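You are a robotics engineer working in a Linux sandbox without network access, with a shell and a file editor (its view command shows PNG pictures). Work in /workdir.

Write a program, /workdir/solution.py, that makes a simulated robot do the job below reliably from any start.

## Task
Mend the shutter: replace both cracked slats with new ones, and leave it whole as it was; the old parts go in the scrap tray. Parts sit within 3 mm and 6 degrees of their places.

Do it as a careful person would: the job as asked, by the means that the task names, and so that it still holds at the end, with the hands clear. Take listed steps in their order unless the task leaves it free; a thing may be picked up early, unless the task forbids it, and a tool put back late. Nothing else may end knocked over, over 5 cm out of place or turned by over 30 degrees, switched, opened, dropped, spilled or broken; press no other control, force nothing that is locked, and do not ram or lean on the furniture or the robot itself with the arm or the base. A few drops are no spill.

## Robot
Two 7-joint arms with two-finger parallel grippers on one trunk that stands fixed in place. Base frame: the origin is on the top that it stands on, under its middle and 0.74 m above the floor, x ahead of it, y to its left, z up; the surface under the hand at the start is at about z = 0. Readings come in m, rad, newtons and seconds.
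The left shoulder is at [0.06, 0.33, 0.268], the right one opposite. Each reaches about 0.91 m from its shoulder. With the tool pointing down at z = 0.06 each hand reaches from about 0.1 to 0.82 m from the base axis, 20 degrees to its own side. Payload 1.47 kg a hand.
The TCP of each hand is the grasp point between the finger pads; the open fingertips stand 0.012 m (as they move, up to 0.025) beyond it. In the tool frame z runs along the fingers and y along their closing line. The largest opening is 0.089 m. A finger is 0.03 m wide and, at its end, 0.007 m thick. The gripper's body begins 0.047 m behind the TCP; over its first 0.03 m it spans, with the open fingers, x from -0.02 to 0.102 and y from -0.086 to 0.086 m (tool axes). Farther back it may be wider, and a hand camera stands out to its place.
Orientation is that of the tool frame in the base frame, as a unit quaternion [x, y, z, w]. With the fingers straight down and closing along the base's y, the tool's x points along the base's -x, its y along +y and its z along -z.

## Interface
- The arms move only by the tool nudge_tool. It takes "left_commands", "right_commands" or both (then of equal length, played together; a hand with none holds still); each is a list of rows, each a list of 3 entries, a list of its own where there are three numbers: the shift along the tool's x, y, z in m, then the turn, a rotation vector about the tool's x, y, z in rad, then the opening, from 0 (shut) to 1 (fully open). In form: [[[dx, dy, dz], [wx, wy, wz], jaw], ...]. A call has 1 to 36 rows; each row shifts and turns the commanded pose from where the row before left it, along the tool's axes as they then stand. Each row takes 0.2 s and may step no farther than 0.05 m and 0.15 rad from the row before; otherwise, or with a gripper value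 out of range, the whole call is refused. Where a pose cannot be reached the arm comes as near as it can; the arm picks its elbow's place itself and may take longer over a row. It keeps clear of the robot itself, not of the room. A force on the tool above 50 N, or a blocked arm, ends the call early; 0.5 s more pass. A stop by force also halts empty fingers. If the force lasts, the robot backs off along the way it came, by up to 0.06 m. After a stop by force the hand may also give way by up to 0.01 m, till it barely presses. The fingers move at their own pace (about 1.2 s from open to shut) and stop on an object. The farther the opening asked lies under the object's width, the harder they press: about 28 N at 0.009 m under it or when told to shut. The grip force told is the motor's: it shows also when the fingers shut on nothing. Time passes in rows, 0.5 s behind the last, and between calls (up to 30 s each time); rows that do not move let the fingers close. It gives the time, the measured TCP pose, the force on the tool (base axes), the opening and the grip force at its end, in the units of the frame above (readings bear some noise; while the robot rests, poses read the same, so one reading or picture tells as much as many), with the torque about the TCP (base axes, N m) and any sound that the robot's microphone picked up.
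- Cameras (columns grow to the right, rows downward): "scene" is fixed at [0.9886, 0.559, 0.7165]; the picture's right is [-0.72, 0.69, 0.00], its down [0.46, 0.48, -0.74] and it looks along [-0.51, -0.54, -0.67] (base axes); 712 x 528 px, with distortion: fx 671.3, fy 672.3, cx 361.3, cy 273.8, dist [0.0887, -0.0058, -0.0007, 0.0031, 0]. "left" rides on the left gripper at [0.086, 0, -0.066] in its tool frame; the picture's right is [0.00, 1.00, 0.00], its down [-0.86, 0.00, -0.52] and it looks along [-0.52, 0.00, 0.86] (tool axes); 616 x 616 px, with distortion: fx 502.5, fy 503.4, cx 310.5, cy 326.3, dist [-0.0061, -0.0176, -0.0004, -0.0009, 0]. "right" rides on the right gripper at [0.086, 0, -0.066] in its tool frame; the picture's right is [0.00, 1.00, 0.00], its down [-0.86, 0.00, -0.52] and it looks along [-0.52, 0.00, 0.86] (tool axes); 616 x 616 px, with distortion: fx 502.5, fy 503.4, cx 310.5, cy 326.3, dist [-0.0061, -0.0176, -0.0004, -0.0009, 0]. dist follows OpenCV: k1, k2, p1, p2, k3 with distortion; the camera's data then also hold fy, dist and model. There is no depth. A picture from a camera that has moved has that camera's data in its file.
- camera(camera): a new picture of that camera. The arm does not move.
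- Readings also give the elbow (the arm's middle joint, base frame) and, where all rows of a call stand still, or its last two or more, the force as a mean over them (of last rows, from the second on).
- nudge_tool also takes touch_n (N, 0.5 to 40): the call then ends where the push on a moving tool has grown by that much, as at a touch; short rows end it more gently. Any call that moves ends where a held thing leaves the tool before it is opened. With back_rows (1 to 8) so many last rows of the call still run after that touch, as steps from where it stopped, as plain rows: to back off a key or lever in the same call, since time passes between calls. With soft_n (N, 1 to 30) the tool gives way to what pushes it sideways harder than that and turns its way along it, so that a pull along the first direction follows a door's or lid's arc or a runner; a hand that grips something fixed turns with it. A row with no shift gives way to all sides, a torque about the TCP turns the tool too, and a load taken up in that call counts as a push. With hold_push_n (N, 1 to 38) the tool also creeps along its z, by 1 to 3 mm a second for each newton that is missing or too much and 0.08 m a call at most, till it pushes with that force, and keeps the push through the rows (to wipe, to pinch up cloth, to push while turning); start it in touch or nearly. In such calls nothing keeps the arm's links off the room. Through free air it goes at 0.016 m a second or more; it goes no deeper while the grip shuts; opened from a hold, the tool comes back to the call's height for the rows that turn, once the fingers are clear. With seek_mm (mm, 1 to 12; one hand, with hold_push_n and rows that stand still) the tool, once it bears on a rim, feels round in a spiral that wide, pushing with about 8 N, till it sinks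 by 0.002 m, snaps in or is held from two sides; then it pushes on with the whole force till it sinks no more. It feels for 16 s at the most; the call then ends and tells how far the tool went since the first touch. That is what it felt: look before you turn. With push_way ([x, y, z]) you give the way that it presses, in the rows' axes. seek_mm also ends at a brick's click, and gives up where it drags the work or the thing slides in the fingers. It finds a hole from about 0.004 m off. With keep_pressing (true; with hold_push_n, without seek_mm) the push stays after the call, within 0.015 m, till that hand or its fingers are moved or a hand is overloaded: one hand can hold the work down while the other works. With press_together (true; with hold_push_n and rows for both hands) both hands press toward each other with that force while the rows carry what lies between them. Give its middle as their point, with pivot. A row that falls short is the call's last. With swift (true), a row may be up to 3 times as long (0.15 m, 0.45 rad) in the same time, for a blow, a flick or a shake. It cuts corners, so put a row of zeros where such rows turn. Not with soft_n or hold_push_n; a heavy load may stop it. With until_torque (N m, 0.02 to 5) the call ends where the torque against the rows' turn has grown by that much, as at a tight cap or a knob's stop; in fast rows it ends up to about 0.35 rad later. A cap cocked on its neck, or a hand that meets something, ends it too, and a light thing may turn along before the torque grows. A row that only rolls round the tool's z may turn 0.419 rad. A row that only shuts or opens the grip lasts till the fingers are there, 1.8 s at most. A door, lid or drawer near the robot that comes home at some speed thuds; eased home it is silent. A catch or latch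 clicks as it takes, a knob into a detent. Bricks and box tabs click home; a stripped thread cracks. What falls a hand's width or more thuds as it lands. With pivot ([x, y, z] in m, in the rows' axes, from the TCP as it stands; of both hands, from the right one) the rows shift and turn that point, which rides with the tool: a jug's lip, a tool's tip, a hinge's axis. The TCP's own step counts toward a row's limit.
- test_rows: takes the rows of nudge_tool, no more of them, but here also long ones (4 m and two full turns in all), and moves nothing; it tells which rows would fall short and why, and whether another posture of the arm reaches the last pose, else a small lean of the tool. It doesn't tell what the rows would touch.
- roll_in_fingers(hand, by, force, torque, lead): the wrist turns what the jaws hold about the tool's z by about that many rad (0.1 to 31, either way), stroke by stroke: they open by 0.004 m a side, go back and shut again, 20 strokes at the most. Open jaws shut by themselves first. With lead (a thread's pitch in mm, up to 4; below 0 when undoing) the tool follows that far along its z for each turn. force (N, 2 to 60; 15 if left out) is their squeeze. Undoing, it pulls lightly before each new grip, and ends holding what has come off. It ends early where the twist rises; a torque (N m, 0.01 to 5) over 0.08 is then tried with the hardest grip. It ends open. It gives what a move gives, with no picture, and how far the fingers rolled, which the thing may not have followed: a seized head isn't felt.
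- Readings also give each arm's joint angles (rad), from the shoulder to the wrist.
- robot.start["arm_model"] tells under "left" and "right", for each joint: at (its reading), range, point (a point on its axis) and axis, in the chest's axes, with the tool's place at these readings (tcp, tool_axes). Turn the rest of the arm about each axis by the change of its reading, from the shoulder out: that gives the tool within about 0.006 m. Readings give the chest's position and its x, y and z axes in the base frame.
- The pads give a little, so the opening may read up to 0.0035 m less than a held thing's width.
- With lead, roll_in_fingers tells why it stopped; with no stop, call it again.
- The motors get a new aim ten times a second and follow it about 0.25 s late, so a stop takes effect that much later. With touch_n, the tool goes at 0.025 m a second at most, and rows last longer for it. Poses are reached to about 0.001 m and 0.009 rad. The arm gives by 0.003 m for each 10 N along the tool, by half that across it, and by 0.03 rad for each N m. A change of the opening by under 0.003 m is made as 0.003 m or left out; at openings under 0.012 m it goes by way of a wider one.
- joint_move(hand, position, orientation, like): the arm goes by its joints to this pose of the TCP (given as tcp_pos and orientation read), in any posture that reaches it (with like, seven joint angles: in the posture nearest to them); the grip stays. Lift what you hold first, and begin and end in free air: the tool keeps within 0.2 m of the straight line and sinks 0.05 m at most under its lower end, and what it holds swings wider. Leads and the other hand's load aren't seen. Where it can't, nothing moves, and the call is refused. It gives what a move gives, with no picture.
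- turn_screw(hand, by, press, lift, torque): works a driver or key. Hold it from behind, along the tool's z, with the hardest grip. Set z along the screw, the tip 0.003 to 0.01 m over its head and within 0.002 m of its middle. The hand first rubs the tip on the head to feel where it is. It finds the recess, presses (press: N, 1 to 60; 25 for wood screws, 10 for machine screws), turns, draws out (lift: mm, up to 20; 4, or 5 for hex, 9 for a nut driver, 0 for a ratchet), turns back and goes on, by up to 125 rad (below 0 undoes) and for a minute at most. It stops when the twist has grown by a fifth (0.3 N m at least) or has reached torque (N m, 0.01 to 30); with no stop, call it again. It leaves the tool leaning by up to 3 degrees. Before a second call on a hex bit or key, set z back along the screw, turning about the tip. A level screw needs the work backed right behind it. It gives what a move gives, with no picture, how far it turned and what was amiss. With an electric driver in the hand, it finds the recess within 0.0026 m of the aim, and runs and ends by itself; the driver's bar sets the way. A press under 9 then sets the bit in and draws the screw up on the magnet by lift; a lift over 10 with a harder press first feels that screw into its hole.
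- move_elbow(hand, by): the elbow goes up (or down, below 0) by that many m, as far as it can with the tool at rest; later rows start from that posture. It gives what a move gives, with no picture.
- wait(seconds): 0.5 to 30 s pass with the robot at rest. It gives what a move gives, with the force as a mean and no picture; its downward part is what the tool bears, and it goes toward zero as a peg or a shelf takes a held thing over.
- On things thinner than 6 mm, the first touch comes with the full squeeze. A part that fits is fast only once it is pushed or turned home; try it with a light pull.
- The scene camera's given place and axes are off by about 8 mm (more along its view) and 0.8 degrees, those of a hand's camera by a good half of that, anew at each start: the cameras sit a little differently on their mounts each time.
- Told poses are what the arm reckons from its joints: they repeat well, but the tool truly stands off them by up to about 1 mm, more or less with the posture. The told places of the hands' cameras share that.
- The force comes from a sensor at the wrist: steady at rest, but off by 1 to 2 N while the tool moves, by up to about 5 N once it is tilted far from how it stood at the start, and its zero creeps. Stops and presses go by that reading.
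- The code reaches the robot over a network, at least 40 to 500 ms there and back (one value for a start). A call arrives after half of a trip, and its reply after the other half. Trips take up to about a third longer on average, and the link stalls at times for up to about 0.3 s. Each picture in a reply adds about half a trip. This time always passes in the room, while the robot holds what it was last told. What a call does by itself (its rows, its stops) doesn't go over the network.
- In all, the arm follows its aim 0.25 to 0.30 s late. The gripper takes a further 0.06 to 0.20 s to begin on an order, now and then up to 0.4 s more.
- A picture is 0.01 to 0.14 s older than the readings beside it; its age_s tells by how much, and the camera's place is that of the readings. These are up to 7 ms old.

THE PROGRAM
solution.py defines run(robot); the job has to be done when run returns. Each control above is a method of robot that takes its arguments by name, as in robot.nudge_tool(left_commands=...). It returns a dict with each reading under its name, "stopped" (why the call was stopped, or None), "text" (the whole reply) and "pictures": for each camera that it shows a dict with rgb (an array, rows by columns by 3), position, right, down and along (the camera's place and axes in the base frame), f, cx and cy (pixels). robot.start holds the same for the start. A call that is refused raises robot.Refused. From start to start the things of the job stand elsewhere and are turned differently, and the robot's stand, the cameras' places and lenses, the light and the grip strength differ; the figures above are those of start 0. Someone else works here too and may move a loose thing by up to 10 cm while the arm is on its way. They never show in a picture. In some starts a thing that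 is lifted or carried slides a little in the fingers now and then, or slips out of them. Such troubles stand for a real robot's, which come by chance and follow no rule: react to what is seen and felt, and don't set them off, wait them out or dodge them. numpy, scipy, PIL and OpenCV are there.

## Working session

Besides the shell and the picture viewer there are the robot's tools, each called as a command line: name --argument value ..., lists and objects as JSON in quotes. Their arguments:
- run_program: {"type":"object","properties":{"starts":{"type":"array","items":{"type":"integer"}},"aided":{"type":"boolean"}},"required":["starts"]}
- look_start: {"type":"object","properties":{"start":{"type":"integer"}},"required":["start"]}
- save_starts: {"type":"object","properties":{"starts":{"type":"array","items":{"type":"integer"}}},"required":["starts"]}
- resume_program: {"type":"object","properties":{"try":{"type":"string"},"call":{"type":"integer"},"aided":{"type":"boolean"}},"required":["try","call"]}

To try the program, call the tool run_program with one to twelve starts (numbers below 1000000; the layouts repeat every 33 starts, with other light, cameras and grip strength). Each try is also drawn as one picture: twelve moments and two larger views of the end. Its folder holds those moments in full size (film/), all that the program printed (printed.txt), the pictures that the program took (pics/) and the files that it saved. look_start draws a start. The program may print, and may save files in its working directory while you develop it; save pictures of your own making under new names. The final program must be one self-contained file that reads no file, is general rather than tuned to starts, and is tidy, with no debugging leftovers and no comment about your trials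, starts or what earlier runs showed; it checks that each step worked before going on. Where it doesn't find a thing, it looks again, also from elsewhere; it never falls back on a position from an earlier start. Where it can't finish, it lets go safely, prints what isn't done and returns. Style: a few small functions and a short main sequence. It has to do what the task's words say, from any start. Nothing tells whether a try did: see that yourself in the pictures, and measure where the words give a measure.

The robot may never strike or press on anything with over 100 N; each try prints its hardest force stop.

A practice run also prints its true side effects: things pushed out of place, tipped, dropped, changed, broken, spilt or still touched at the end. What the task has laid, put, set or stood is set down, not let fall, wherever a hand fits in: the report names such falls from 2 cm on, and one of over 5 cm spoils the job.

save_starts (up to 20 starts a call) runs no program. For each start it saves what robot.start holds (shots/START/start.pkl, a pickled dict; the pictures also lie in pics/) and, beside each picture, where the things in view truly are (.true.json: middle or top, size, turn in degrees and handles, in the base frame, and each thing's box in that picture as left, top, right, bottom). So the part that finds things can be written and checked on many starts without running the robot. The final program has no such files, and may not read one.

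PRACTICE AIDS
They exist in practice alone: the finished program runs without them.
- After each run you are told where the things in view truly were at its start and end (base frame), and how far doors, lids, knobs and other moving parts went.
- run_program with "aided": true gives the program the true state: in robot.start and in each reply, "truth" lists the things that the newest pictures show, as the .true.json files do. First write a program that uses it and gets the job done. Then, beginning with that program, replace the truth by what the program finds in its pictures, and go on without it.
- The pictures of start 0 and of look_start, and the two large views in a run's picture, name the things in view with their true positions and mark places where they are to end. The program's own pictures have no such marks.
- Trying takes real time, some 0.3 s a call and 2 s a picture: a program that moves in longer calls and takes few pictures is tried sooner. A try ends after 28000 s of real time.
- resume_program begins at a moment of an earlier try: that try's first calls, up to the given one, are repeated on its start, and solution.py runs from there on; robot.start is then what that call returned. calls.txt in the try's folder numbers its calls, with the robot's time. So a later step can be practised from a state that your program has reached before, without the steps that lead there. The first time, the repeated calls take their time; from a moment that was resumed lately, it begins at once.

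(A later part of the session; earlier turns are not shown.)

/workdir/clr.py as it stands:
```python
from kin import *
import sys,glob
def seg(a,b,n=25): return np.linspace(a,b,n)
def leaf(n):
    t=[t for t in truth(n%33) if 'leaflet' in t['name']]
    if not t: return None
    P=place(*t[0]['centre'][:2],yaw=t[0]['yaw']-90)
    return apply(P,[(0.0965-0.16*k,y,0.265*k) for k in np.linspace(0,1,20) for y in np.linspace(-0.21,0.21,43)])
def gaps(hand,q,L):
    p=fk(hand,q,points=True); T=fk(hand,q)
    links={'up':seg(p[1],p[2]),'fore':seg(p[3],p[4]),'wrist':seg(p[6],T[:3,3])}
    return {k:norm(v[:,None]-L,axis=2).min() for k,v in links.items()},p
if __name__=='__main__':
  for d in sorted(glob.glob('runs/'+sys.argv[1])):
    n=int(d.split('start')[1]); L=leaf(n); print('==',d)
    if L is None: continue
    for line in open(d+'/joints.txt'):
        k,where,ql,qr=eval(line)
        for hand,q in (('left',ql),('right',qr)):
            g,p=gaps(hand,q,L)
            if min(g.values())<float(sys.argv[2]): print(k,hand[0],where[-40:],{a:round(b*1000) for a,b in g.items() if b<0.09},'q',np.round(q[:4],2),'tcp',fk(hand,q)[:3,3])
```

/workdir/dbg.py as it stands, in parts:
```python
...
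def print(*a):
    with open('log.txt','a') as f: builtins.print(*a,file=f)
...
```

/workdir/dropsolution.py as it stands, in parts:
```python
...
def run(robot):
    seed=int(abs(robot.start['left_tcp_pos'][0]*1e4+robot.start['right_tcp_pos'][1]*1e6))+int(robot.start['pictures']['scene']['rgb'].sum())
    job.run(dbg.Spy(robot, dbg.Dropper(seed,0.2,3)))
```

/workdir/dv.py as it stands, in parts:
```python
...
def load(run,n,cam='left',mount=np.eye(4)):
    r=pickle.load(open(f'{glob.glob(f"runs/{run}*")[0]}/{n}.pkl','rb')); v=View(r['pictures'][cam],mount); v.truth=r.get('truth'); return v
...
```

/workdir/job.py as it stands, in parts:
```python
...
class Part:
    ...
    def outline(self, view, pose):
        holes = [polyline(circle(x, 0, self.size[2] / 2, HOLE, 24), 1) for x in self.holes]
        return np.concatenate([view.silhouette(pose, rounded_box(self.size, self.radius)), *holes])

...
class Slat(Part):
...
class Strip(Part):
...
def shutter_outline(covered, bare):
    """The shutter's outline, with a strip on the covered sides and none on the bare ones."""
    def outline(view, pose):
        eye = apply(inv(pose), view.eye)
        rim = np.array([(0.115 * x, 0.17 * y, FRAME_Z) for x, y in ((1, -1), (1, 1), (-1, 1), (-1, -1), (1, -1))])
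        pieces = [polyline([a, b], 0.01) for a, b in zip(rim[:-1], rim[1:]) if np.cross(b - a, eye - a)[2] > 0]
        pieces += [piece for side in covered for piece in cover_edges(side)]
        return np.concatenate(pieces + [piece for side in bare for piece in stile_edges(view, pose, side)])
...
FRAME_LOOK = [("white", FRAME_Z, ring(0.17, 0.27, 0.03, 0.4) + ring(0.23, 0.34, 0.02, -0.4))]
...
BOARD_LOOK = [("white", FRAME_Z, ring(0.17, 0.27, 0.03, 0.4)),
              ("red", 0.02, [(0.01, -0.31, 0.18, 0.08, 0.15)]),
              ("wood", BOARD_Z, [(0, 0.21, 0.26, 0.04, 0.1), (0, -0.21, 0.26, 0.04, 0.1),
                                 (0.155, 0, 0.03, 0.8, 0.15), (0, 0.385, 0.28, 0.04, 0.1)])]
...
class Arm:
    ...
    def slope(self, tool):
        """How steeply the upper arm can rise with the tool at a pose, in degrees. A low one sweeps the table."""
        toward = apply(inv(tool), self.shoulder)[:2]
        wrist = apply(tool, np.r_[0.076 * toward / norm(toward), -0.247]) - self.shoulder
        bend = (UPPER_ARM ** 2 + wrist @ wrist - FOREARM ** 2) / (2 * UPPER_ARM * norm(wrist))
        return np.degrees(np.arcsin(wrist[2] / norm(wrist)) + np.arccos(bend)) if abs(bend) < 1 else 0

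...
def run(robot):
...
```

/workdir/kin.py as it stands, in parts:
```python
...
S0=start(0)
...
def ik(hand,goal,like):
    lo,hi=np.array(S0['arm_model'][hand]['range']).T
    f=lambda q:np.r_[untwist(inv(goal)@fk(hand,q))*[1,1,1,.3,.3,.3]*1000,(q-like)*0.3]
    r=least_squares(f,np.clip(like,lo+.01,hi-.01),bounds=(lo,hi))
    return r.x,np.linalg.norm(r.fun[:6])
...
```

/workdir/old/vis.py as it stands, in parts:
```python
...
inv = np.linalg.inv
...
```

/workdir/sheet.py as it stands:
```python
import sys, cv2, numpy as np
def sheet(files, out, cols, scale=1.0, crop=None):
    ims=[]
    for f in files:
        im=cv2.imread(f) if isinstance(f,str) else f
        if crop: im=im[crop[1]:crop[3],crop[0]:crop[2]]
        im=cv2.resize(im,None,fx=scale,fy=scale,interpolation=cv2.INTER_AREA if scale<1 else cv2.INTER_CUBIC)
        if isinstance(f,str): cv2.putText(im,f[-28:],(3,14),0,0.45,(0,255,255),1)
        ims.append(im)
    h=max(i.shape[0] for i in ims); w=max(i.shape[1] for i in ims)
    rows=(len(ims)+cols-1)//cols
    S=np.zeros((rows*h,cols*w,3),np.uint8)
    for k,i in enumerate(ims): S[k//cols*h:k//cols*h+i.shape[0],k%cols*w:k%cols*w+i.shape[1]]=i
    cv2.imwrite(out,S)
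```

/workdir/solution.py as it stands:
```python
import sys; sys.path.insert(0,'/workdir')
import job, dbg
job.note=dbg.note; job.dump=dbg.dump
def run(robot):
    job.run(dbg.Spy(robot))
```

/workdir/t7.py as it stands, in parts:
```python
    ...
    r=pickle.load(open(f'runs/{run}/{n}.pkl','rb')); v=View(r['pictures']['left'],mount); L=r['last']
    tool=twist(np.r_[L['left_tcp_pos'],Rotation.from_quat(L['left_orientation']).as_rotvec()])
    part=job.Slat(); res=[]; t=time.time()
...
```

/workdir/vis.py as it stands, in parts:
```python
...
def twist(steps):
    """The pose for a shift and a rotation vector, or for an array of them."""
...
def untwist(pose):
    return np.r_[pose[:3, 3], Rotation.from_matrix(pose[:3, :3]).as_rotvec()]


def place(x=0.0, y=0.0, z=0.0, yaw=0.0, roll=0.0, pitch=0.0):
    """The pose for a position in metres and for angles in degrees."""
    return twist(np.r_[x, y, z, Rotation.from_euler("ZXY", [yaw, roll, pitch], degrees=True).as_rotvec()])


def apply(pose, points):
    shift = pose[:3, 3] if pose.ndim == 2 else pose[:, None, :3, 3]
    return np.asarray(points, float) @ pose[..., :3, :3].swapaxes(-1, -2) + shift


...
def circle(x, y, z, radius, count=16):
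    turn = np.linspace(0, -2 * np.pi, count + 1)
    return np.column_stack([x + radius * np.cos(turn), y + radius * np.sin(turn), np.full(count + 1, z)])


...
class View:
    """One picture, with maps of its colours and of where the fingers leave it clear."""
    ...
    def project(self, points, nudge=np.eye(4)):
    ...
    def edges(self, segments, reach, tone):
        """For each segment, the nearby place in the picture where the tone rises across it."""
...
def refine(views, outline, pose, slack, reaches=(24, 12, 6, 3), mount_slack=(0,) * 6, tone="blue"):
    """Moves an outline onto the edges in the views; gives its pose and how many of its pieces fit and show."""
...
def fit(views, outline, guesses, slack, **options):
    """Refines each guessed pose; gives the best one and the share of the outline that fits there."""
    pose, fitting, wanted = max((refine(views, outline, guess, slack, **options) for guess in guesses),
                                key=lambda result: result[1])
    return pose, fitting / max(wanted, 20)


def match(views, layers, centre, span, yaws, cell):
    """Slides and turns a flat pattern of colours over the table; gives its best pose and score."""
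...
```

run_program --starts '[107,108,110,101]' --aided true

```text
start 107: the program ran to its end; ended at 300 s after 188 calls; force stops 0; side effects: none; picture: runs/025_start107/film.png
truly, at the start (base frame, m): shutter slat middle [0.485, -0.04, 0.03], turned 90.0 degrees; shutter slat middle [0.485, 0.0, 0.03], turned 90.0 degrees; shutter slat middle [0.495, 0.33, 0.032], turned -174.0 degrees; shutter slat middle [0.495, 0.39, 0.032], turned -174.0 degrees; shutter slat middle [0.485, 0.12, 0.03], turned 90.0 degrees; shutter slat middle [0.485, 0.16, 0.03], turned 90.0 degrees; cover strip middle [0.574, 0.06, 0.053], turned 90.0 degrees; cover strip middle [0.396, 0.06, 0.053], turned 90.0 degrees; cracked slat middle [0.485, 0.04, 0.03], turned 90.0 degrees; cracked slat middle [0.485, 0.08, 0.03], turned 90.0 degrees; scrap tray top [0.495, -0.25, 0.014], turned 90.0 degrees; scrap tray middle [0.495, -0.25, 0.023], turned 90.0 degrees; shutter leaflet middle [0.22, -0.042, 0.133], turned 89.0 degrees; shutter frame middle [0.483, 0.06, 0.033], turned 90.0 degrees; shutter work board middle [0.505, 0.06, 0.014], turned 90.0 degrees
truly, at the end (base frame, m): shutter slat middle [0.486, -0.04, 0.029], turned 90.0 degrees; shutter slat middle [0.486, 0.0, 0.029], turned 90.0 degrees; shutter slat middle [0.487, 0.08, 0.029], turned 90.0 degrees; shutter slat middle [0.487, 0.04, 0.029], turned 90.0 degrees; shutter slat middle [0.486, 0.12, 0.029], turned 90.0 degrees; shutter slat middle [0.486, 0.16, 0.029], turned 90.0 degrees; cover strip middle [0.575, 0.06, 0.053], turned 90.0 degrees; cover strip middle [0.397, 0.06, 0.053], turned 90.0 degrees; cracked slat middle [0.501, -0.272, 0.018], turned 89.0 degrees; cracked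 slat middle [0.479, -0.225, 0.018], turned 90.0 degrees; scrap tray top [0.496, -0.251, 0.014], turned 90.0 degrees; shutter frame middle [0.484, 0.06, 0.033], turned 90.0 degrees; shutter work board middle [0.505, 0.06, 0.014], turned 90.0 degrees; shutter leaflet middle [0.22, -0.042, 0.133], turned 89.0 degrees; scrap tray middle [0.496, -0.251, 0.023], turned 90.0 degrees
Done: both cracked slats are replaced and lie in the scrap tray, and the cover strips are back on.

start 108: the program ran to its end; ended at 386 s after 219 calls; force stops 0; side effects: none; picture: runs/025_start108/film.png
truly, at the start (base frame, m): shutter slat middle [0.385, -0.018, 0.03], turned 45.0 degrees; shutter slat middle [0.414, 0.011, 0.03], turned 45.0 degrees; shutter slat middle [0.654, 0.237, 0.032], turned 141.0 degrees; shutter slat middle [0.696, 0.279, 0.032], turned 141.0 degrees; shutter slat middle [0.499, 0.096, 0.03], turned 45.0 degrees; shutter slat middle [0.527, 0.124, 0.03], turned 45.0 degrees; cover strip middle [0.519, -0.01, 0.053], turned 45.0 degrees; cover strip middle [0.393, 0.116, 0.053], turned 45.0 degrees; cracked slat middle [0.442, 0.039, 0.03], turned 45.0 degrees; cracked slat middle [0.47, 0.067, 0.03], turned 45.0 degrees; scrap tray top [0.244, -0.173, 0.014], turned 45.0 degrees; shutter leaflet middle [0.299, 0.32, 0.133], turned 51.0 degrees; shutter frame middle [0.454, 0.055, 0.033], turned 45.0 degrees; shutter work board middle [0.47, 0.039, 0.014], turned 45.0 degrees
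truly, at the end (base frame, m): shutter slat middle [0.386, -0.019, 0.029], turned 45.0 degrees; shutter slat middle [0.414, 0.01, 0.029], turned 45.0 degrees; shutter slat middle [0.47, 0.067, 0.029], turned 45.0 degrees; shutter slat middle [0.442, 0.038, 0.029], turned 45.0 degrees; shutter slat middle [0.499, 0.094, 0.029], turned 45.0 degrees; shutter slat middle [0.527, 0.123, 0.029], turned 45.0 degrees; cover strip middle [0.52, -0.011, 0.053], turned 45.0 degrees; cover strip middle [0.394, 0.115, 0.053], turned 45.0 degrees; cracked slat middle [0.22, -0.181, 0.018], turned 44.0 degrees; cracked slat middle [0.258, -0.149, 0.018], turned 45.0 degrees; scrap tray top [0.247, -0.171, 0.014], turned 44.0 degrees; shutter frame middle [0.455, 0.054, 0.033], turned 45.0 degrees; shutter work board middle [0.471, 0.039, 0.014], turned 45.0 degrees; scrap tray middle [0.247, -0.171, 0.023], turned 44.0 degrees; shutter leaflet middle [0.299, 0.32, 0.133], turned 51.0 degrees
Trouble in scrap_slat: the old slat is not in the tray.
Done: both cracked slats are replaced and lie in the scrap tray, and the cover strips are back on.

start 110: the program ran to its end; ended at 284 s after 186 calls; force stops 0; side effects: none; picture: runs/025_start110/film.png
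truly, at the start (base frame, m): shutter slat middle [0.385, -0.088, 0.03], turned 45.0 degrees; shutter slat middle [0.414, -0.06, 0.03], turned 45.0 degrees; shutter slat middle [0.654, 0.166, 0.032], turned 141.0 degrees; shutter slat middle [0.697, 0.209, 0.032], turned 141.0 degrees; shutter slat middle [0.499, 0.025, 0.03], turned 45.0 degrees; shutter slat middle [0.527, 0.053, 0.03], turned 45.0 degrees; cover strip middle [0.519, -0.081, 0.053], turned 45.0 degrees; cover strip middle [0.393, 0.045, 0.053], turned 45.0 degrees; cracked slat middle [0.442, -0.032, 0.03], turned 45.0 degrees; cracked slat middle [0.47, -0.003, 0.03], turned 45.0 degrees; scrap tray top [0.244, -0.244, 0.014], turned 45.0 degrees; shutter frame middle [0.454, -0.016, 0.033], turned 45.0 degrees; scrap tray middle [0.244, -0.244, 0.023], turned 45.0 degrees; shutter work board middle [0.47, -0.032, 0.014], turned 45.0 degrees
truly, at the end (base frame, m): shutter slat middle [0.386, -0.089, 0.029], turned 45.0 degrees; shutter slat middle [0.414, -0.061, 0.029], turned 45.0 degrees; shutter slat middle [0.47, -0.004, 0.029], turned 45.0 degrees; shutter slat middle [0.443, -0.033, 0.029], turned 45.0 degrees; shutter slat middle [0.499, 0.024, 0.029], turned 45.0 degrees; shutter slat middle [0.527, 0.052, 0.029], turned 45.0 degrees; cover strip middle [0.52, -0.081, 0.053], turned 45.0 degrees; cover strip middle [0.394, 0.045, 0.053], turned 45.0 degrees; cracked slat middle [0.226, -0.258, 0.018], turned 44.0 degrees; cracked slat middle [0.248, -0.215, 0.018], turned 44.0 degrees; scrap tray top [0.244, -0.245, 0.014], turned 45.0 degrees; shutter frame middle [0.455, -0.017, 0.033], turned 45.0 degrees; shutter work board middle [0.471, -0.032, 0.014], turned 45.0 degrees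; scrap tray middle [0.244, -0.245, 0.023], turned 45.0 degrees
Done: both cracked slats are replaced and lie in the scrap tray, and the cover strips are back on.

start 101: the program ran to its end; ended at 279 s after 184 calls; force stops 0; side effects: none; picture: runs/025_start101/film.png
truly, at the start (base frame, m): shutter slat middle [0.485, -0.09, 0.03], turned 90.0 degrees; shutter slat middle [0.485, -0.05, 0.03], turned 90.0 degrees; shutter slat middle [0.495, 0.28, 0.032], turned -174.0 degrees; shutter slat middle [0.495, 0.34, 0.032], turned -174.0 degrees; shutter slat middle [0.485, 0.07, 0.03], turned 90.0 degrees; shutter slat middle [0.485, 0.11, 0.03], turned 90.0 degrees; cover strip middle [0.574, 0.01, 0.053], turned 90.0 degrees; cover strip middle [0.396, 0.01, 0.053], turned 90.0 degrees; cracked slat middle [0.485, -0.01, 0.03], turned 90.0 degrees; cracked slat middle [0.485, 0.03, 0.03], turned 90.0 degrees; scrap tray top [0.495, -0.3, 0.014], turned 90.0 degrees; scrap tray middle [0.495, -0.3, 0.023], turned 90.0 degrees; shutter leaflet middle [0.188, 0.057, 0.133], turned 89.0 degrees; shutter frame middle [0.483, 0.01, 0.033], turned 90.0 degrees; shutter work board middle [0.505, 0.01, 0.014], turned 90.0 degrees
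truly, at the end (base frame, m): shutter slat middle [0.486, -0.09, 0.029], turned 90.0 degrees; shutter slat middle [0.486, -0.05, 0.029], turned 90.0 degrees; shutter slat middle [0.485, 0.03, 0.029], turned 90.0 degrees; shutter slat middle [0.485, -0.01, 0.029], turned 90.0 degrees; shutter slat middle [0.486, 0.07, 0.029], turned 90.0 degrees; shutter slat middle [0.486, 0.11, 0.029], turned 90.0 degrees; cover strip middle [0.575, 0.01, 0.053], turned 90.0 degrees; cover strip middle [0.397, 0.01, 0.053], turned 90.0 degrees; cracked slat middle [0.486, -0.322, 0.018], turned 90.0 degrees; cracked slat middle [0.486, -0.279, 0.018], turned 89.0 degrees; scrap tray top [0.497, -0.301, 0.014], turned 90.0 degrees; shutter frame middle [0.483, 0.01, 0.033], turned 90.0 degrees; shutter work board middle [0.505, 0.01, 0.014], turned 90.0 degrees; scrap tray middle [0.497, -0.301, 0.023], turned 90.0 degrees; shutter leaflet middle [0.188, 0.057, 0.133], turned 89.0 degrees
Done: both cracked slats are replaced and lie in the scrap tray, and the cover strips are back on.
```

```bash
cd /workdir && cp final.py solution.py && cat runs/024_start107/pics/141_left.json; echo; cat devlib.py | head -60; grep -h "# held" runs/025_*/log.txt | cut -c1-100; grep -n "lift" runs/025_start108/log.txt | cut -c1-200
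```

```text
{"position": [0.5851, 0.1638, 0.1517], "right": [-0.0082, -0.8188, 0.574], "down": [-0.8551, 0.3034, 0.4206], "along": [-0.5185, -0.4874, -0.7025], "f": 502.5, "cx": 310.5, "cy": 326.3, "fy": 503.4, "dist": [-0.0061, -0.0176, -0.0004, -0.0009, 0], "model": "radial", "age_s": 0.079}
import numpy as np, pickle
from scipy.spatial.transform import Rotation as Rot
np.set_printoptions(precision=4,suppress=True,linewidth=200)
def rot(axis,deg): return Rot.from_rotvec(np.radians(deg)*np.eye(3)['xyz'.index(axis)]).as_matrix()
DOWN=np.diag([-1.,1,-1])
class Arm:
    def __init__(s,robot,hand):
        s.robot=robot; s.hand=hand; s.take(robot.start); s.jaw=min(1,s.r[hand+'_opening']/0.089)
        s.ap,s.aR=s.p.copy(),s.R.copy(); s.n=0
    def take(s,r):
        s.r=r; s.p=np.array(r[s.hand+'_tcp_pos']); s.R=Rot.from_quat(r[s.hand+'_orientation']).as_matrix()
        s.f=np.array(r[s.hand+'_ft_force']); s.t=np.array(r[s.hand+'_ft_torque']); return r
    def rows(s,p,R,step=0.04,turn=0.14):
        w=Rot.from_matrix(s.aR.T@R).as_rotvec(); d=p-s.ap
        n=int(max(1,np.ceil(np.linalg.norm(d)/step),np.ceil(np.linalg.norm(w)/turn)))
        return [[(Rot.from_rotvec(w*k/n).as_matrix().T@s.aR.T@d/n).tolist(),(w/n).tolist(),s.jaw] for k in range(n)]
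    def play(s,rows,**kw):
        for k in range(0,len(rows),36):
            r=s.take(s.robot.nudge_tool(**{s.hand+'_commands':rows[k:k+36]},**kw))
            if r['stopped']: break
        return r
    def show(s,tag):
        r=s.r
        extra=[l for l in r['text'].split('\n') if ':' not in l or l.split(':')[0] not in r and not l.startswith(('left joints','right joints','stopped'))]
        print(f"{tag:9s}{s.hand[0]} t={r['time_s']:.0f} p={s.p} e={np.round((s.p-s.ap)*1000,1)} a={np.round(np.degrees(Rot.from_matrix(s.R@s.aR.T).as_rotvec()),1)} f={s.f} tq={s.t} o={r[s.hand+'_opening']} {r.get('heard','')} {(r['stopped'] or '')[:150]} {extra or ''}")
    def go(s,p,R=None,tag='',step=0.04,turn=0.14,**kw):
        R=s.aR if R is None else R; p=np.array(p,float); p0=s.ap
        r=s.play(s.rows(p,R,step,turn),**kw)
        s.ap,s.aR=p,R
        if r['stopped']:
            if 'as much as was asked' in r['stopped']:
                d=(p-p0)/np.linalg.norm(p-p0); s.ap=p0+d*((s.p-p0)@d)
            else: s.ap,s.aR=s.p.copy(),s.R.copy()
        s.show(tag); return r
    def along(s,dz,tag='',**kw): return s.go(s.ap+s.aR[:,2]*dz,None,tag,**kw)
    def grip(s,w,tag='grip'):
        s.jaw=w/0.089
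        s.play([[[0,0,0],[0,0,0],s.jaw]]); s.show(tag)
    def snap(s,name,cam=None):
        r=s.robot.camera(camera=cam or s.hand); pickle.dump(r,open(f'{name}.pkl','wb')); return r
def board(truth):
    st=[t for t in truth if t['name']=='cover strip']
    c=np.mean([t['centre'] for t in st],0); c[2]=0
    return c,rot('z',st[0]['yaw']-90)
    # held [-0.2   0.77 -0.48  0.03 -0.27  0.17] 1.000
    # held [ 0.96  0.67  0.18  0.04 -0.31  0.24] 1.000
    # held [-0.1   1.21  0.09  0.14 -1.44  0.29] 1.000
    # held [ 1.93  0.42  2.15 -0.27  0.35  0.43] 1.000
    # held [-0.05  0.8  -1.31  0.24  0.44  0.17] 1.000
    # held [ 2.21  0.22  2.13 -0.25  0.32  0.41] 1.000
    # held [-0.45  0.53 -7.28  0.01 -5.32  0.31] 0.852
    # held [-0.77  0.44 -0.16  0.17  0.17  0.3 ] 0.987
    # held [ 0.52 -0.59 -0.9   0.06 -0.61 -0.16] 0.953
    # held [ 0.95  0.16  0.68  0.    0.01 -0.14] 1.000
    # held [-16.    -0.07   1.6    0.01   0.21  -0.36] 1.000
    # held [ 5.72  0.1   2.9  -0.01  0.33 -0.29] 1.000
    # held [ 7.99 -0.22  1.37  0.02  0.44 -0.28] 1.000
    # held [ 5.9  -0.01  2.83  0.11  0.22 -0.24] 1.000
    # held [-0.38 -0.91  0.28  0.1  -0.11 -0.33] 0.889
    # held [-0.12 -0.91 -0.02  0.06 -0.4  -0.3 ] 0.825
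    # held [-0.32  0.16  0.05  0.05 -0.04 -0.04] 0.873
    # held [ 0.35 -0.76 -0.34  0.15 -0.02  0.03] 0.891
    # held [ 0.94 -1.25 -5.06  0.06 -0.87  0.01] 0.983
    # held [-0.02 -1.02  0.82 -0.07  1.37 -0.06] 1.000
    # held [ 4.19 -0.9   4.74  0.17  0.23 -0.11] 1.000
    # held [15.08 -0.46  2.56  0.05  0.76  0.08] 0.957
    # held [ 3.53 -1.37  4.23  0.22  0.45 -0.18] 1.000
    # held [-0.72 -0.69 -2.18  0.18 -2.01 -0.11] 0.935
    # held [ 0.57 -0.36  0.1   0.11  0.26 -0.16] 0.845
    # held [-0.29 -0.1  -0.76  0.04 -0.27 -0.25] 1.000
    # held [ 1.15 -0.97  0.03  0.01  0.02 -0.1 ] 1.000
    # held [-8.1  -1.21  1.33  0.11 -0.07 -0.29] 1.000
    # held [ 2.63 -1.41  2.58 -0.35  0.54 -0.4 ] 1.000
    # held [ 7.81 -1.7   1.32  0.15 -0.19 -0.39] 0.952
    # held [ 2.94 -0.54  2.88 -0.08  0.09 -0.21] 1.000
    # held [-0.79 -0.35  1.09  0.12  0.18 -0.23] 0.985
    # held [ 0.57 -1.12  0.27  0.38 -0.24 -0.36] 0.853
    # held [ 0.15  0.62 -0.62  0.33 -0.07 -0.03] 0.918
34: 23 l t=41 remove_strip>fetch_upright>fetch>lift>back p=[0.5462, 0.0175, 0.0906] f=[0.1, 0.1, -0.7] o=0.0239  
62: 44 l t=76 remove_strip>fetch_upright>fetch>lift>back p=[0.4209, 0.1441, 0.0907] f=[0.2, 0.0, -0.6] o=0.0239  
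86: 61 l t=103 scrap_slat>fetch_upright>fetch>lift>back p=[0.4504, 0.0979, 0.0993] f=[0.0, 0.6, -0.5] o=0.0069  
115: 77 l t=129 fit_slat>fetch_upright>fetch>lift>back p=[0.7073, 0.2663, 0.1036] f=[0.3, 0.0, -0.5] o=0.0069  
151:100 l t=163 scrap_slat>fetch_upright>fetch>lift>back p=[0.4784, 0.1259, 0.0987] f=[0.0, 0.5, -0.5] o=0.0069  
203:137 r t=253 scrap_slat>lift>back p=[0.2155, -0.1222, 0.0991] f=[0.0, 0.5, -0.9] o=0.0361  
229:154 l t=285 fit_slat>fetch_upright>fetch>lift>back p=[0.6647, 0.2243, 0.1041] f=[0.0, 0.1, -0.4] o=0.0069  
262:174 l t=316 fit_strip>fetch_upright>fetch>lift>back p=[0.6376, 0.1676, 0.0892] f=[0.3, -0.1, -0.5] o=0.0239  
295:198 l t=353 fit_strip>fetch_upright>fetch>lift>back p=[0.5918, -0.0283, 0.0901] f=[0.2, 0.0, -0.5] o=0.0239  
```

```bash
cd /workdir && cat > rp.py <<'E'
"""Offline replay helpers: views and tool poses from the pictures of a run."""
import sys,glob,json,cv2,numpy as np
sys.path.insert(0,'/workdir')
from job import *
np.set_printoptions(precision=2,suppress=True,linewidth=200)
def pic(d,n,cam='left'):
    p=json.load(open(f'{d}/pics/{n:03d}_{cam}.json')); p['rgb']=cv2.imread(f'{d}/pics/{n:03d}_{cam}.png')[...,::-1].copy(); return p
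def numbers(d): return sorted(int(f.split('/')[-1][:3]) for f in glob.glob(d+'/pics/*_left.png'))
def cam_in_tool(d):
    v=View(pic(d,0)); t=np.eye(4); t[:3,:3]=np.diag([-1,1,-1.])
    return v.told
def survey(d):
    views=[View(pic(d,0,c)) for c in('scene','left','right')]
    sh,_=match(views, BOARD_LOOK, place(0.45), 0.4, range(-180, 180, 3), 0.008)
    views=[View(pic(d,n)) for n in numbers(d)[1:5]]
    pose, _ = match(views, FRAME_LOOK, sh, 0.04, range(-4, 5), 0.002)
    pose, q = fit(views, shutter_outline((1, -1), ()), [pose], (0.01, 0.01, 0.001, 0.001, 0.001, 0.03), reaches=(20, 10, 5, 3, 3), mount_slack=(0.005,) * 3 + (0.01,) * 3)
    return pose,views[0].mount
import pickle
_p=pickle.load(open(sorted(glob.glob('/workdir/runs/025_start107/p0*.pkl'))[0],'rb'))
_t=twist(np.r_[_p['last']['left_tcp_pos'],Rotation.from_quat(_p['last']['left_orientation']).as_rotvec()])
CAM=inv(_t)@View(_p['pictures']['left']).told
def tool(view): return view.told@inv(CAM)
def mm(a,b): return untwist(inv(a)@b)*([1000]*3+[57.3]*3)
def overlay(view,pose,outline,im=None):
    im=view.lens['rgb'][...,::-1].copy() if im is None else im
    seg=outline(view,pose); seen,sharp,n,f=view.edges(apply(pose,seg),3,'blue'); mid=view.project(apply(pose,seg.mean(1)))
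    for m,s,k,nn,ff in zip(mid,seen,sharp,n,f):
        if s: cv2.circle(im,tuple(np.int32(m.round())),1,(0,255,0) if k and abs((ff-m)@nn)<1.5 else (0,0,255),-1)
    return im
E
cat > t12.py <<'E'
from rp import *
from sheet import sheet
d='runs/024_start107'; sh,mount=survey(d); ims=[]
for n in (97,141,155):
    v=View(pic(d,n),mount); part=Slat(); g=tool(v)@inv(part.grasp); print(n)
    for x in (0,.008,-.008,.016,-.016):
        p,f,w=refine([v],part.outline,g@place(x),(0.004, 0.001, 0.004, 0.01, 0.05, 0.01)); print('  ',x,mm(g,p),f,w)
    p,q=fit([v],part.outline,[g@place(x) for x in (0,.008,-.008,.016,-.016)],(0.004, 0.001, 0.004, 0.01, 0.05, 0.01))
    s,q=fit([v],shutter_outline((),(1,-1)),[sh],(0.004, 0.004, 0.001, 0.002, 0.002, 0.015),reaches=(16,8,3)); print('   shutter',mm(sh,s),q)
    ims.append(overlay(v,s,shutter_outline((),(1,-1)),overlay(v,p,part.outline)))
sheet(ims,'v/a.png',3,1.0)
E
python t12.py; sed -n 112,140p runs/024_start107/calls.txt | tr '\n' ';'
```

```text
97
   0 [ 2.55 -0.03  3.02  0.03  0.16 -0.2 ] 33 33
   0.008 [ 2.58 -0.03  3.17  0.03  0.28 -0.2 ] 33 33
   -0.008 [ 2.56 -0.04  3.08  0.04  0.19 -0.19] 35 35
   0.016 [16.01 -0.1   2.21  0.01 -0.47 -0.16] 22 43
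   -0.016 [ 0.26 -0.    0.63 -0.38 -1.93 -0.31] 22 33
   shutter [ 1.29  0.56  0.38  0.02 -0.29  0.06] 1.0
141
   0 [ 4.51 -0.01  2.61 -0.12  0.35 -0.21] 37 37
   0.008 [ 4.54 -0.01  2.66 -0.11  0.39 -0.21] 36 36
   -0.008 [ 4.52 -0.02  1.89 -0.1  -0.29 -0.2 ] 31 37
   0.016 [11.35 -0.04  2.2   0.02  0.2  -0.15] 23 41
   -0.016 [-3.63 -0.16  0.99 -1.22 -1.04 -0.32] 24 32
   shutter [ 1.08  0.41  0.07  0.   -0.25  0.09] 1.0
155
   0 [ 4.32 -0.01  2.45 -0.05  0.28 -0.2 ] 36 36
   0.008 [ 4.34 -0.01  2.53 -0.05  0.35 -0.2 ] 36 36
   -0.008 [ 4.34  0.01  1.82 -0.03 -0.23 -0.21] 31 37
   0.016 [13.89  0.01  2.02  0.37  0.14 -0.14] 25 41
   -0.016 [-1.43 -0.07  0.38 -0.96 -1.59 -0.36] 21 32
   shutter [ 1.39  0.13  0.15 -0.   -0.26  0.12] 0.9927536231884058
112 186.2 s nudge_tool;113 188.2 s nudge_tool;114 188.4 s camera;115 189.9 s nudge_tool;116 190.8 s nudge_tool;117 193.0 s nudge_tool;118 194.1 s nudge_tool;119 195.8 s nudge_tool;120 197.3 s nudge_tool;121 199.5 s nudge_tool;122 200.4 s nudge_tool;123 202.2 s nudge_tool;124 206.3 s nudge_tool;125 207.4 s nudge_tool;126 209.1 s nudge_tool;127 209.3 s camera;128 210.8 s nudge_tool;129 213.2 s nudge_tool;130 214.4 s nudge_tool;131 216.1 s nudge_tool;132 218.7 s nudge_tool;133 220.0 s nudge_tool;134 221.1 s nudge_tool;135 222.4 s nudge_tool;136 223.3 s nudge_tool;137 225.9 s nudge_tool;138 227.2 s nudge_tool;139 229.8 s nudge_tool;140 229.9 s camera;
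```

View /workdir/v/a.png

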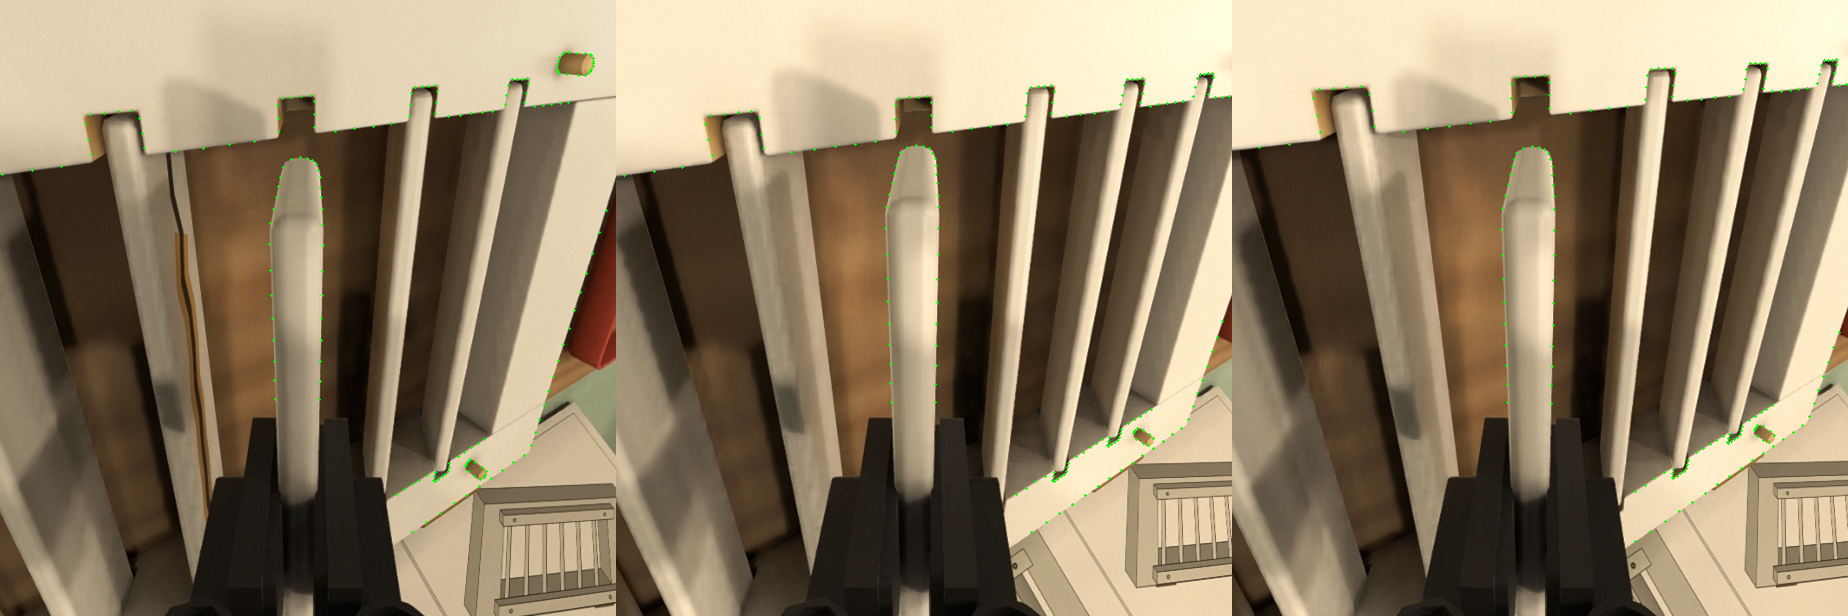

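```bash
cd /workdir && sed -n 100,135p runs/025_start107/log.txt | cut -c1-190; cat kin.py | head -40
```

```text
 68 l t=114 scrap_slat>sight_tray>go p=[0.4844, -0.1554, 0.0995] f=[0.1, -0.2, -0.1] o=0.018  
 69 PIC left scrap_slat>sight_tray>look
    # tray [ 0.4942 -0.254  -0.0016] ypr=[-0.37  0.08 -0.02] 0.890
    # lying [ 0.4978 -0.2768  0.016 ] ypr=[ -1.08 -84.68   0.16] 0.910
 70 l t=118 fit_slat>fetch_upright>fetch>go p=[0.5176, 0.3891, 0.1516] f=[-0.1, 0.0, -0.3] o=0.0228  
      TRUE washing tub [0.165, 0.575, 0.05] yaw 90.0 tilt 0 [0.0, 0.1]
 71 PIC left fit_slat>fetch_upright>fetch>look
    # lying [0.4912 0.3892 0.0315] ypr=[-0.39 -0.28 -0.01] 0.905
    # plan left -1.600 [-0.   0.   0.1 -0.  -0.   0. ] 0.023
 72 l t=120 fit_slat>fetch_upright>fetch>pick>go p=[0.5125, 0.3893, 0.1338] f=[0.2, -0.1, -0.3] o=0.0228  
 73 l t=122 fit_slat>fetch_upright>fetch>pick>go p=[0.5099, 0.3896, 0.0778] f=[0.1, 0.2, -0.2] o=0.0228  
 74 l t=122 fit_slat>fetch_upright>fetch>pick>go p=[0.5116, 0.3893, 0.0791] f=[0.1, -0.1, 0.1] o=0.0228  
 75 l t=125 fit_slat>fetch_upright>fetch>pick p=[0.5119, 0.3893, 0.0528] f=[0.0, 0.0, -0.2] o=0.0228  
 76 l t=126 fit_slat>fetch_upright>fetch>pick>close_on>grip>jaws p=[0.5119, 0.3892, 0.0531] f=[0.1, -0.5, 0.2] o=0.0071  
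 77 l t=129 fit_slat>fetch_upright>fetch>lift>back p=[0.5111, 0.3896, 0.1038] f=[0.0, -0.2, -0.4] o=0.0068  
      TRUE shutter slat [0.495, 0.39, 0.083] yaw -34.0 tilt 90 [0.065, 0.101]
 78 l t=132 fit_slat>slot_in>line_up>go p=[0.501, 0.0866, 0.0982] f=[0.1, -0.1, -0.5] o=0.0068  
      TRUE shutter slat [0.485, 0.075, 0.081] yaw 89.0 tilt 55 [0.064, 0.099]
 79 PIC left fit_slat>slot_in>line_up>look
    # shutter [0.487  0.0604 0.0006] ypr=[-0.26 -0.02 -0.26] 1.000
    # held [ 5.72  0.1   2.9  -0.01  0.33 -0.29] 1.000
 80 l t=133 fit_slat>slot_in>go p=[0.5024, 0.0805, 0.088] f=[0.3, 0.2, -0.8] o=0.0068  
      TRUE shutter slat [0.485, 0.07, 0.072] yaw 83.0 tilt 55 [0.051, 0.093]
 81 l t=134 fit_slat>slot_in>go p=[0.503, 0.0801, 0.0868] f=[-0.1, 0.1, -0.4] o=0.0068  
 82 l t=135 fit_slat>slot_in>go p=[0.5022, 0.079, 0.0881] f=[0.1, -0.1, -0.3] o=0.0068  
 83 l t=136 fit_slat>slot_in>go p=[0.5024, 0.0807, 0.0866] f=[0.2, -0.1, -0.3] o=0.0068  
 84 l t=138 fit_slat>slot_in p=[0.5033, 0.0726, 0.0763] f=[0.0, 0.1, -0.2] o=0.0068  
      TRUE shutter slat [0.486, 0.062, 0.06] yaw 83.0 tilt 55 [0.038, 0.082]
 85 l t=139 fit_slat>slot_in p=[0.5053, 0.0709, 0.0748] f=[-1.3, 0.5, -0.2] o=0.0068  
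      TRUE shutter slat [0.488, 0.06, 0.058] yaw 83.0 tilt 55 [0.037, 0.08]
 86 l t=141 fit_slat>slot_in p=[0.5033, 0.0671, 0.0694] f=[-2.2, 1.0, -0.2] o=0.0068  
      TRUE shutter slat [0.487, 0.056, 0.052] yaw 89.0 tilt 55 [0.035, 0.069]
 87 l t=144 fit_slat>slot_in>sink p=[0.5025, 0.0512, 0.0469] f=[0.0, 0.7, 0.3] o=0.0068  STOP TOUCH
      TRUE shutter slat [0.486, 0.04, 0.03] yaw 90.0 tilt 55 [0.013, 0.046]
    # in [ 0.8034 -0.3007  0.9161  3.6512 -3.2733  0.2636]
 88 l t=145 fit_slat>slot_in>sink>jaws p=[0.5025, 0.0512, 0.0469] f=[0.0, 0.1, -0.2] o=0.0201  
from vis import *
import pickle, json
np.set_printoptions(precision=3,suppress=True,linewidth=200)
def start(n): return pickle.load(open(f'shots/{n}/start.pkl','rb'))
S0=start(0)
def fk(hand,q,S=S0,points=False):
    m=S['arm_model'][hand]; T=np.eye(4); pts=[]
    for a,p,ax,x in zip(m['at'],m['point'],m['axis'],q):
        pts.append(apply(T,p))
        T=T@place(*p)@twist(np.r_[0,0,0,np.array(ax)*(x-a)])@place(*-np.array(p))
    tool=place(*m['tcp']); tool[:3,:3]=np.array(m['tool_axes']).T
    C=place(*S['chest position'])
    if points: return apply(C,pts)
    return C@T@tool
def ik(hand,goal,like):
    lo,hi=np.array(S0['arm_model'][hand]['range']).T
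    f=lambda q:np.r_[untwist(inv(goal)@fk(hand,q))*[1,1,1,.3,.3,.3]*1000,(q-like)*0.3]
    r=least_squares(f,np.clip(like,lo+.01,hi-.01),bounds=(lo,hi))
    return r.x,np.linalg.norm(r.fun[:6])
def truth(n): return json.load(open(f'shots/{n}/pics/000_scene.true.json'))['things']
if __name__=='__main__':
    for n in range(33):
        s=start(n); T=truth(n)
        fr=[t for t in T if t['name']=='shutter frame'][0]
        other=[(t['name'],t['centre'],t['size']) for t in T if 'centre' in t and not any(k in t['name'] for k in('shutter','slat','strip','scrap')) and t['centre'][2]>-0.02]
        print(n,fr['centre'][:2],fr['yaw'],'L',np.round(s['left_joint angles'],1),'R',np.round(s['right_joint angles'],1),np.round(s['right_elbow'],2),other)
```

```bash
cd /workdir && cat > t13.py <<'E'
from rp import *
import kin, clr
np.set_printoptions(precision=3,suppress=True,linewidth=200)
class R: start=kin.S0|{'stopped':None}
arm=Arm(R,'left')
print(kin.S0['arm_model']['left']['point'], kin.S0['arm_model']['left']['axis'],kin.S0['arm_model']['left']['at'])
for d,ns in (('runs/024_start101',(78,87,91,93,95,102,104,107,130)),('runs/024_start105',(130,134,136,138,145,147,149,153,155,157))):
    L=clr.leaf(int(d.split('start')[1]))
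    for n in ns:
        T=tool(View(pic(d,n))); q,e=kin.ik('left',T,np.array(POSTURES['left'])); g,p=clr.gaps('left',q,L)
        el=p[3]-p[1]
        print(n,T[:3,3],'slope %.0f'%arm.slope(T),'q',q,{k:round(v*1000) for k,v in g.items()},'elbow',p[3],p[2])
E
python t13.py; python clr.py '025_start101' 0.075 | head -40
```

```text
[[0.06, 0.33, 0.0], [0.06, 0.33, 0.0], [-0.0067, 0.4984, 0.2303], [0.0364, 0.4816, 0.2551], [0.3311, 0.2936, 0.2878], [0.3311, 0.2936, 0.2878], [0.3914, 0.2472, 0.1909]] [[0.0, 0.0, -1.0], [0.9297, 0.3683, 0.0], [0.2277, -0.5749, -0.7859], [0.5242, 0.7526, -0.3986], [-0.7871, 0.6068, 0.1105], [0.6106, 0.792, 0.0006], [-0.0005, -0.0004, 1.0]] [1.19363, -0.66654, -0.70058, 2.23315, -0.41329, 1.45979, -2.485]
78 [ 0.485 -0.201  0.099] slope 43 q [0.757 0.633 0.091 1.697 0.816 0.49  0.145] {'up': 76, 'fore': 214, 'wrist': 231} elbow [0.214 0.179 0.473] [0.186 0.211 0.504]
87 [ 0.486 -0.203  0.101] slope 43 q [0.758 0.633 0.09  1.689 0.812 0.494 0.147] {'up': 76, 'fore': 214, 'wrist': 234} elbow [0.214 0.178 0.473] [0.186 0.211 0.504]
91 [ 0.502 -0.2    0.184] slope 53 q [ 0.963  0.474 -0.107  1.759  0.467  0.38   0.586] {'up': 84, 'fore': 221, 'wrist': 288} elbow [0.168 0.185 0.505] [0.137 0.22  0.528]
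93 [ 0.465 -0.233  0.198] slope 52 q [ 1.384  0.527 -0.464  1.682 -0.056  0.489  1.228] {'up': 85, 'fore': 197, 'wrist': 271} elbow [0.118 0.15  0.498] [0.088 0.185 0.521]
95 [ 0.469 -0.18   0.17 ] slope 58 q [ 0.814  0.393  0.147  2.103  0.37  -0.152  0.637] {'up': 86, 'fore': 172, 'wrist': 248} elbow [0.165 0.208 0.519] [0.137 0.249 0.538]
102 [ 0.508 -0.196  0.178] slope 51 q [ 0.871  0.507 -0.054  1.685  0.6    0.516  0.443] {'up': 82, 'fore': 230, 'wrist': 289} elbow [0.184 0.188 0.499] [0.152 0.221 0.524]
104 [ 0.424 -0.246  0.196] slope 52 q [ 1.595  0.55  -0.598  1.698 -0.293  0.541  1.517] {'up': 87, 'fore': 173, 'wrist': 224} elbow [0.085 0.139 0.495] [0.057 0.177 0.518]
107 [ 0.442 -0.158  0.146] slope 55 q [ 0.715  0.443  0.195  2.317  0.002 -0.576  1.008] {'up': 84, 'fore': 122, 'wrist': 194} elbow [0.184 0.21  0.51 ] [0.155 0.248 0.532]
130 [ 0.486 -0.203  0.1  ] slope 43 q [0.762 0.635 0.088 1.69  0.802 0.488 0.162] {'up': 76, 'fore': 213, 'wrist': 233} elbow [0.213 0.178 0.473] [0.186 0.21  0.504]
130 [ 0.484 -0.153  0.101] slope 49 q [ 0.735  0.53   0.049  1.841  0.931  0.508 -0.01 ] {'up': 156, 'fore': 193, 'wrist': 188} elbow [0.202 0.199 0.494] [0.17  0.231 0.521]
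134 [ 0.5   -0.133  0.185] slope 61 q [ 0.891  0.321 -0.088  1.974  0.584  0.333  0.397] {'up': 169, 'fore': 201, 'wrist': 245} elbow [0.153 0.222 0.529] [0.119 0.258 0.546]
136 [ 0.461 -0.167  0.199] slope 62 q [ 1.357  0.335 -0.466  1.953 -0.179  0.376  1.252] {'up': 170, 'fore': 182, 'wrist': 219} elbow [0.113 0.198 0.529] [0.081 0.236 0.544]
138 [ 0.466 -0.115  0.171] slope 65 q [ 1.244  0.29  -0.301  2.076  1.722  0.038 -0.623] {'up': 172, 'fore': 156, 'wrist': 208} elbow [0.117 0.21  0.534] [0.087 0.251 0.549]
145 [ 0.503 -0.131  0.18 ] slope 59 q [ 0.835  0.353 -0.08   1.9    0.705  0.491  0.271] {'up': 168, 'fore': 215, 'wrist': 245} elbow [0.164 0.222 0.525] [0.128 0.255 0.543]
147 [ 0.442 -0.222  0.208] slope 49 q [ 1.374  0.553 -0.388  1.507 -0.266  0.865  1.175] {'up': 158, 'fore': 190, 'wrist': 207} elbow [0.118 0.143 0.492] [0.09  0.179 0.517]
149 [ 0.419 -0.18   0.198] slope 63 q [ 1.46   0.314 -0.461  1.962 -0.633  0.483  1.722] {'up': 172, 'fore': 163, 'wrist': 171} elbow [0.099 0.198 0.532] [0.07  0.24  0.546]
153 [ 0.506 -0.145  0.187] slope 57 q [ 0.864  0.395 -0.106  1.798  0.541  0.579  0.36 ] {'up': 165, 'fore': 221, 'wrist': 251} elbow [0.169 0.211 0.518] [0.134 0.244 0.538]
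155 [ 0.452 -0.227  0.21 ] slope 47 q [ 1.319  0.598 -0.358  1.407 -0.193  0.931  1.042] {'up': 153, 'fore': 195, 'wrist': 217} elbow [0.129 0.135 0.482] [0.101 0.17  0.51 ]
157 [ 0.44  -0.179  0.202] slope 62 q [ 1.373  0.334 -0.426  1.91  -0.32   0.48   1.346] {'up': 170, 'fore': 181, 'wrist': 203} elbow [0.109 0.196 0.529] [0.079 0.236 0.545]
== runs/025_start101
25 l remove_strip>go {'up': 73} q [0.42 0.74 0.04 1.39] tcp [0.641 0.051 0.088]
27 l remove_strip>put_down>go {'up': 71} q [0.42 0.76 0.04 1.4 ] tcp [0.642 0.049 0.072]
28 l remove_strip>put_down {'up': 69} q [0.42 0.81 0.04 1.42] tcp [0.641 0.051 0.037]
29 l remove_strip>put_down>jaws {'up': 68} q [0.42 0.82 0.04 1.4 ] tcp [0.641 0.052 0.036]
30 l remove_strip>put_down>back {'up': 71} q [0.42 0.76 0.04 1.4 ] tcp [0.641 0.052 0.071]
62 l scrap_slat>lay_in_tray>put_down>go {'up': 62} q [0.83 0.88 0.2  1.37] tcp [ 0.45  -0.314  0.085]
63 l scrap_slat>lay_in_tray>put_down {'up': 56} q [0.82 0.96 0.23 1.35] tcp [ 0.453 -0.315  0.048]
64 l scrap_slat>lay_in_tray>put_down>jaws {'up': 56} q [0.82 0.96 0.22 1.34] tcp [ 0.45  -0.316  0.048]
65 l scrap_slat>lay_in_tray>put_down>back {'up': 63} q [0.78 0.85 0.24 1.46] tcp [ 0.451 -0.295  0.076]
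66 l scrap_slat>lay_in_tray>put_down>rise {'up': 71} q [0.8  0.72 0.2  1.44] tcp [ 0.452 -0.295  0.149]
101 l scrap_slat>lay_in_tray>put_down>go {'up': 69} q [0.81 0.76 0.19 1.57] tcp [ 0.45  -0.273  0.085]
102 l scrap_slat>lay_in_tray>put_down {'up': 64} q [0.78 0.84 0.24 1.56] tcp [ 0.452 -0.273  0.047]
103 l scrap_slat>lay_in_tray>put_down>jaws {'up': 64} q [0.79 0.84 0.23 1.56] tcp [ 0.451 -0.274  0.049]
104 l scrap_slat>lay_in_tray>put_down>back {'up': 70} q [0.75 0.73 0.24 1.65] tcp [ 0.452 -0.253  0.077]
156 l fit_strip>fetch_upright>fetch>go {'up': 74} q [ 0.53  0.68 -0.12  1.3 ] tcp [0.64  0.048 0.151]
158 l fit_strip>fetch_upright>fetch>pick>go {'up': 73} q [ 0.53  0.7  -0.12  1.38] tcp [0.64  0.051 0.114]
159 l fit_strip>fetch_upright>fetch>pick>go {'up': 69} q [ 0.53  0.78 -0.11  1.42] tcp [0.64  0.05  0.058]
160 l fit_strip>fetch_upright>fetch>pick {'up': 66} q [ 0.53  0.82 -0.11  1.42] tcp [0.641 0.051 0.035]
161 l ch_upright>fetch>pick>close_on>grip>jaws {'up': 66} q [ 0.53  0.82 -0.11  1.42] tcp [0.642 0.05  0.036]
162 l fit_strip>fetch_upright>fetch>lift>back {'up': 71} q [ 0.54  0.73 -0.12  1.4 ] tcp [0.641 0.05  0.091]
```

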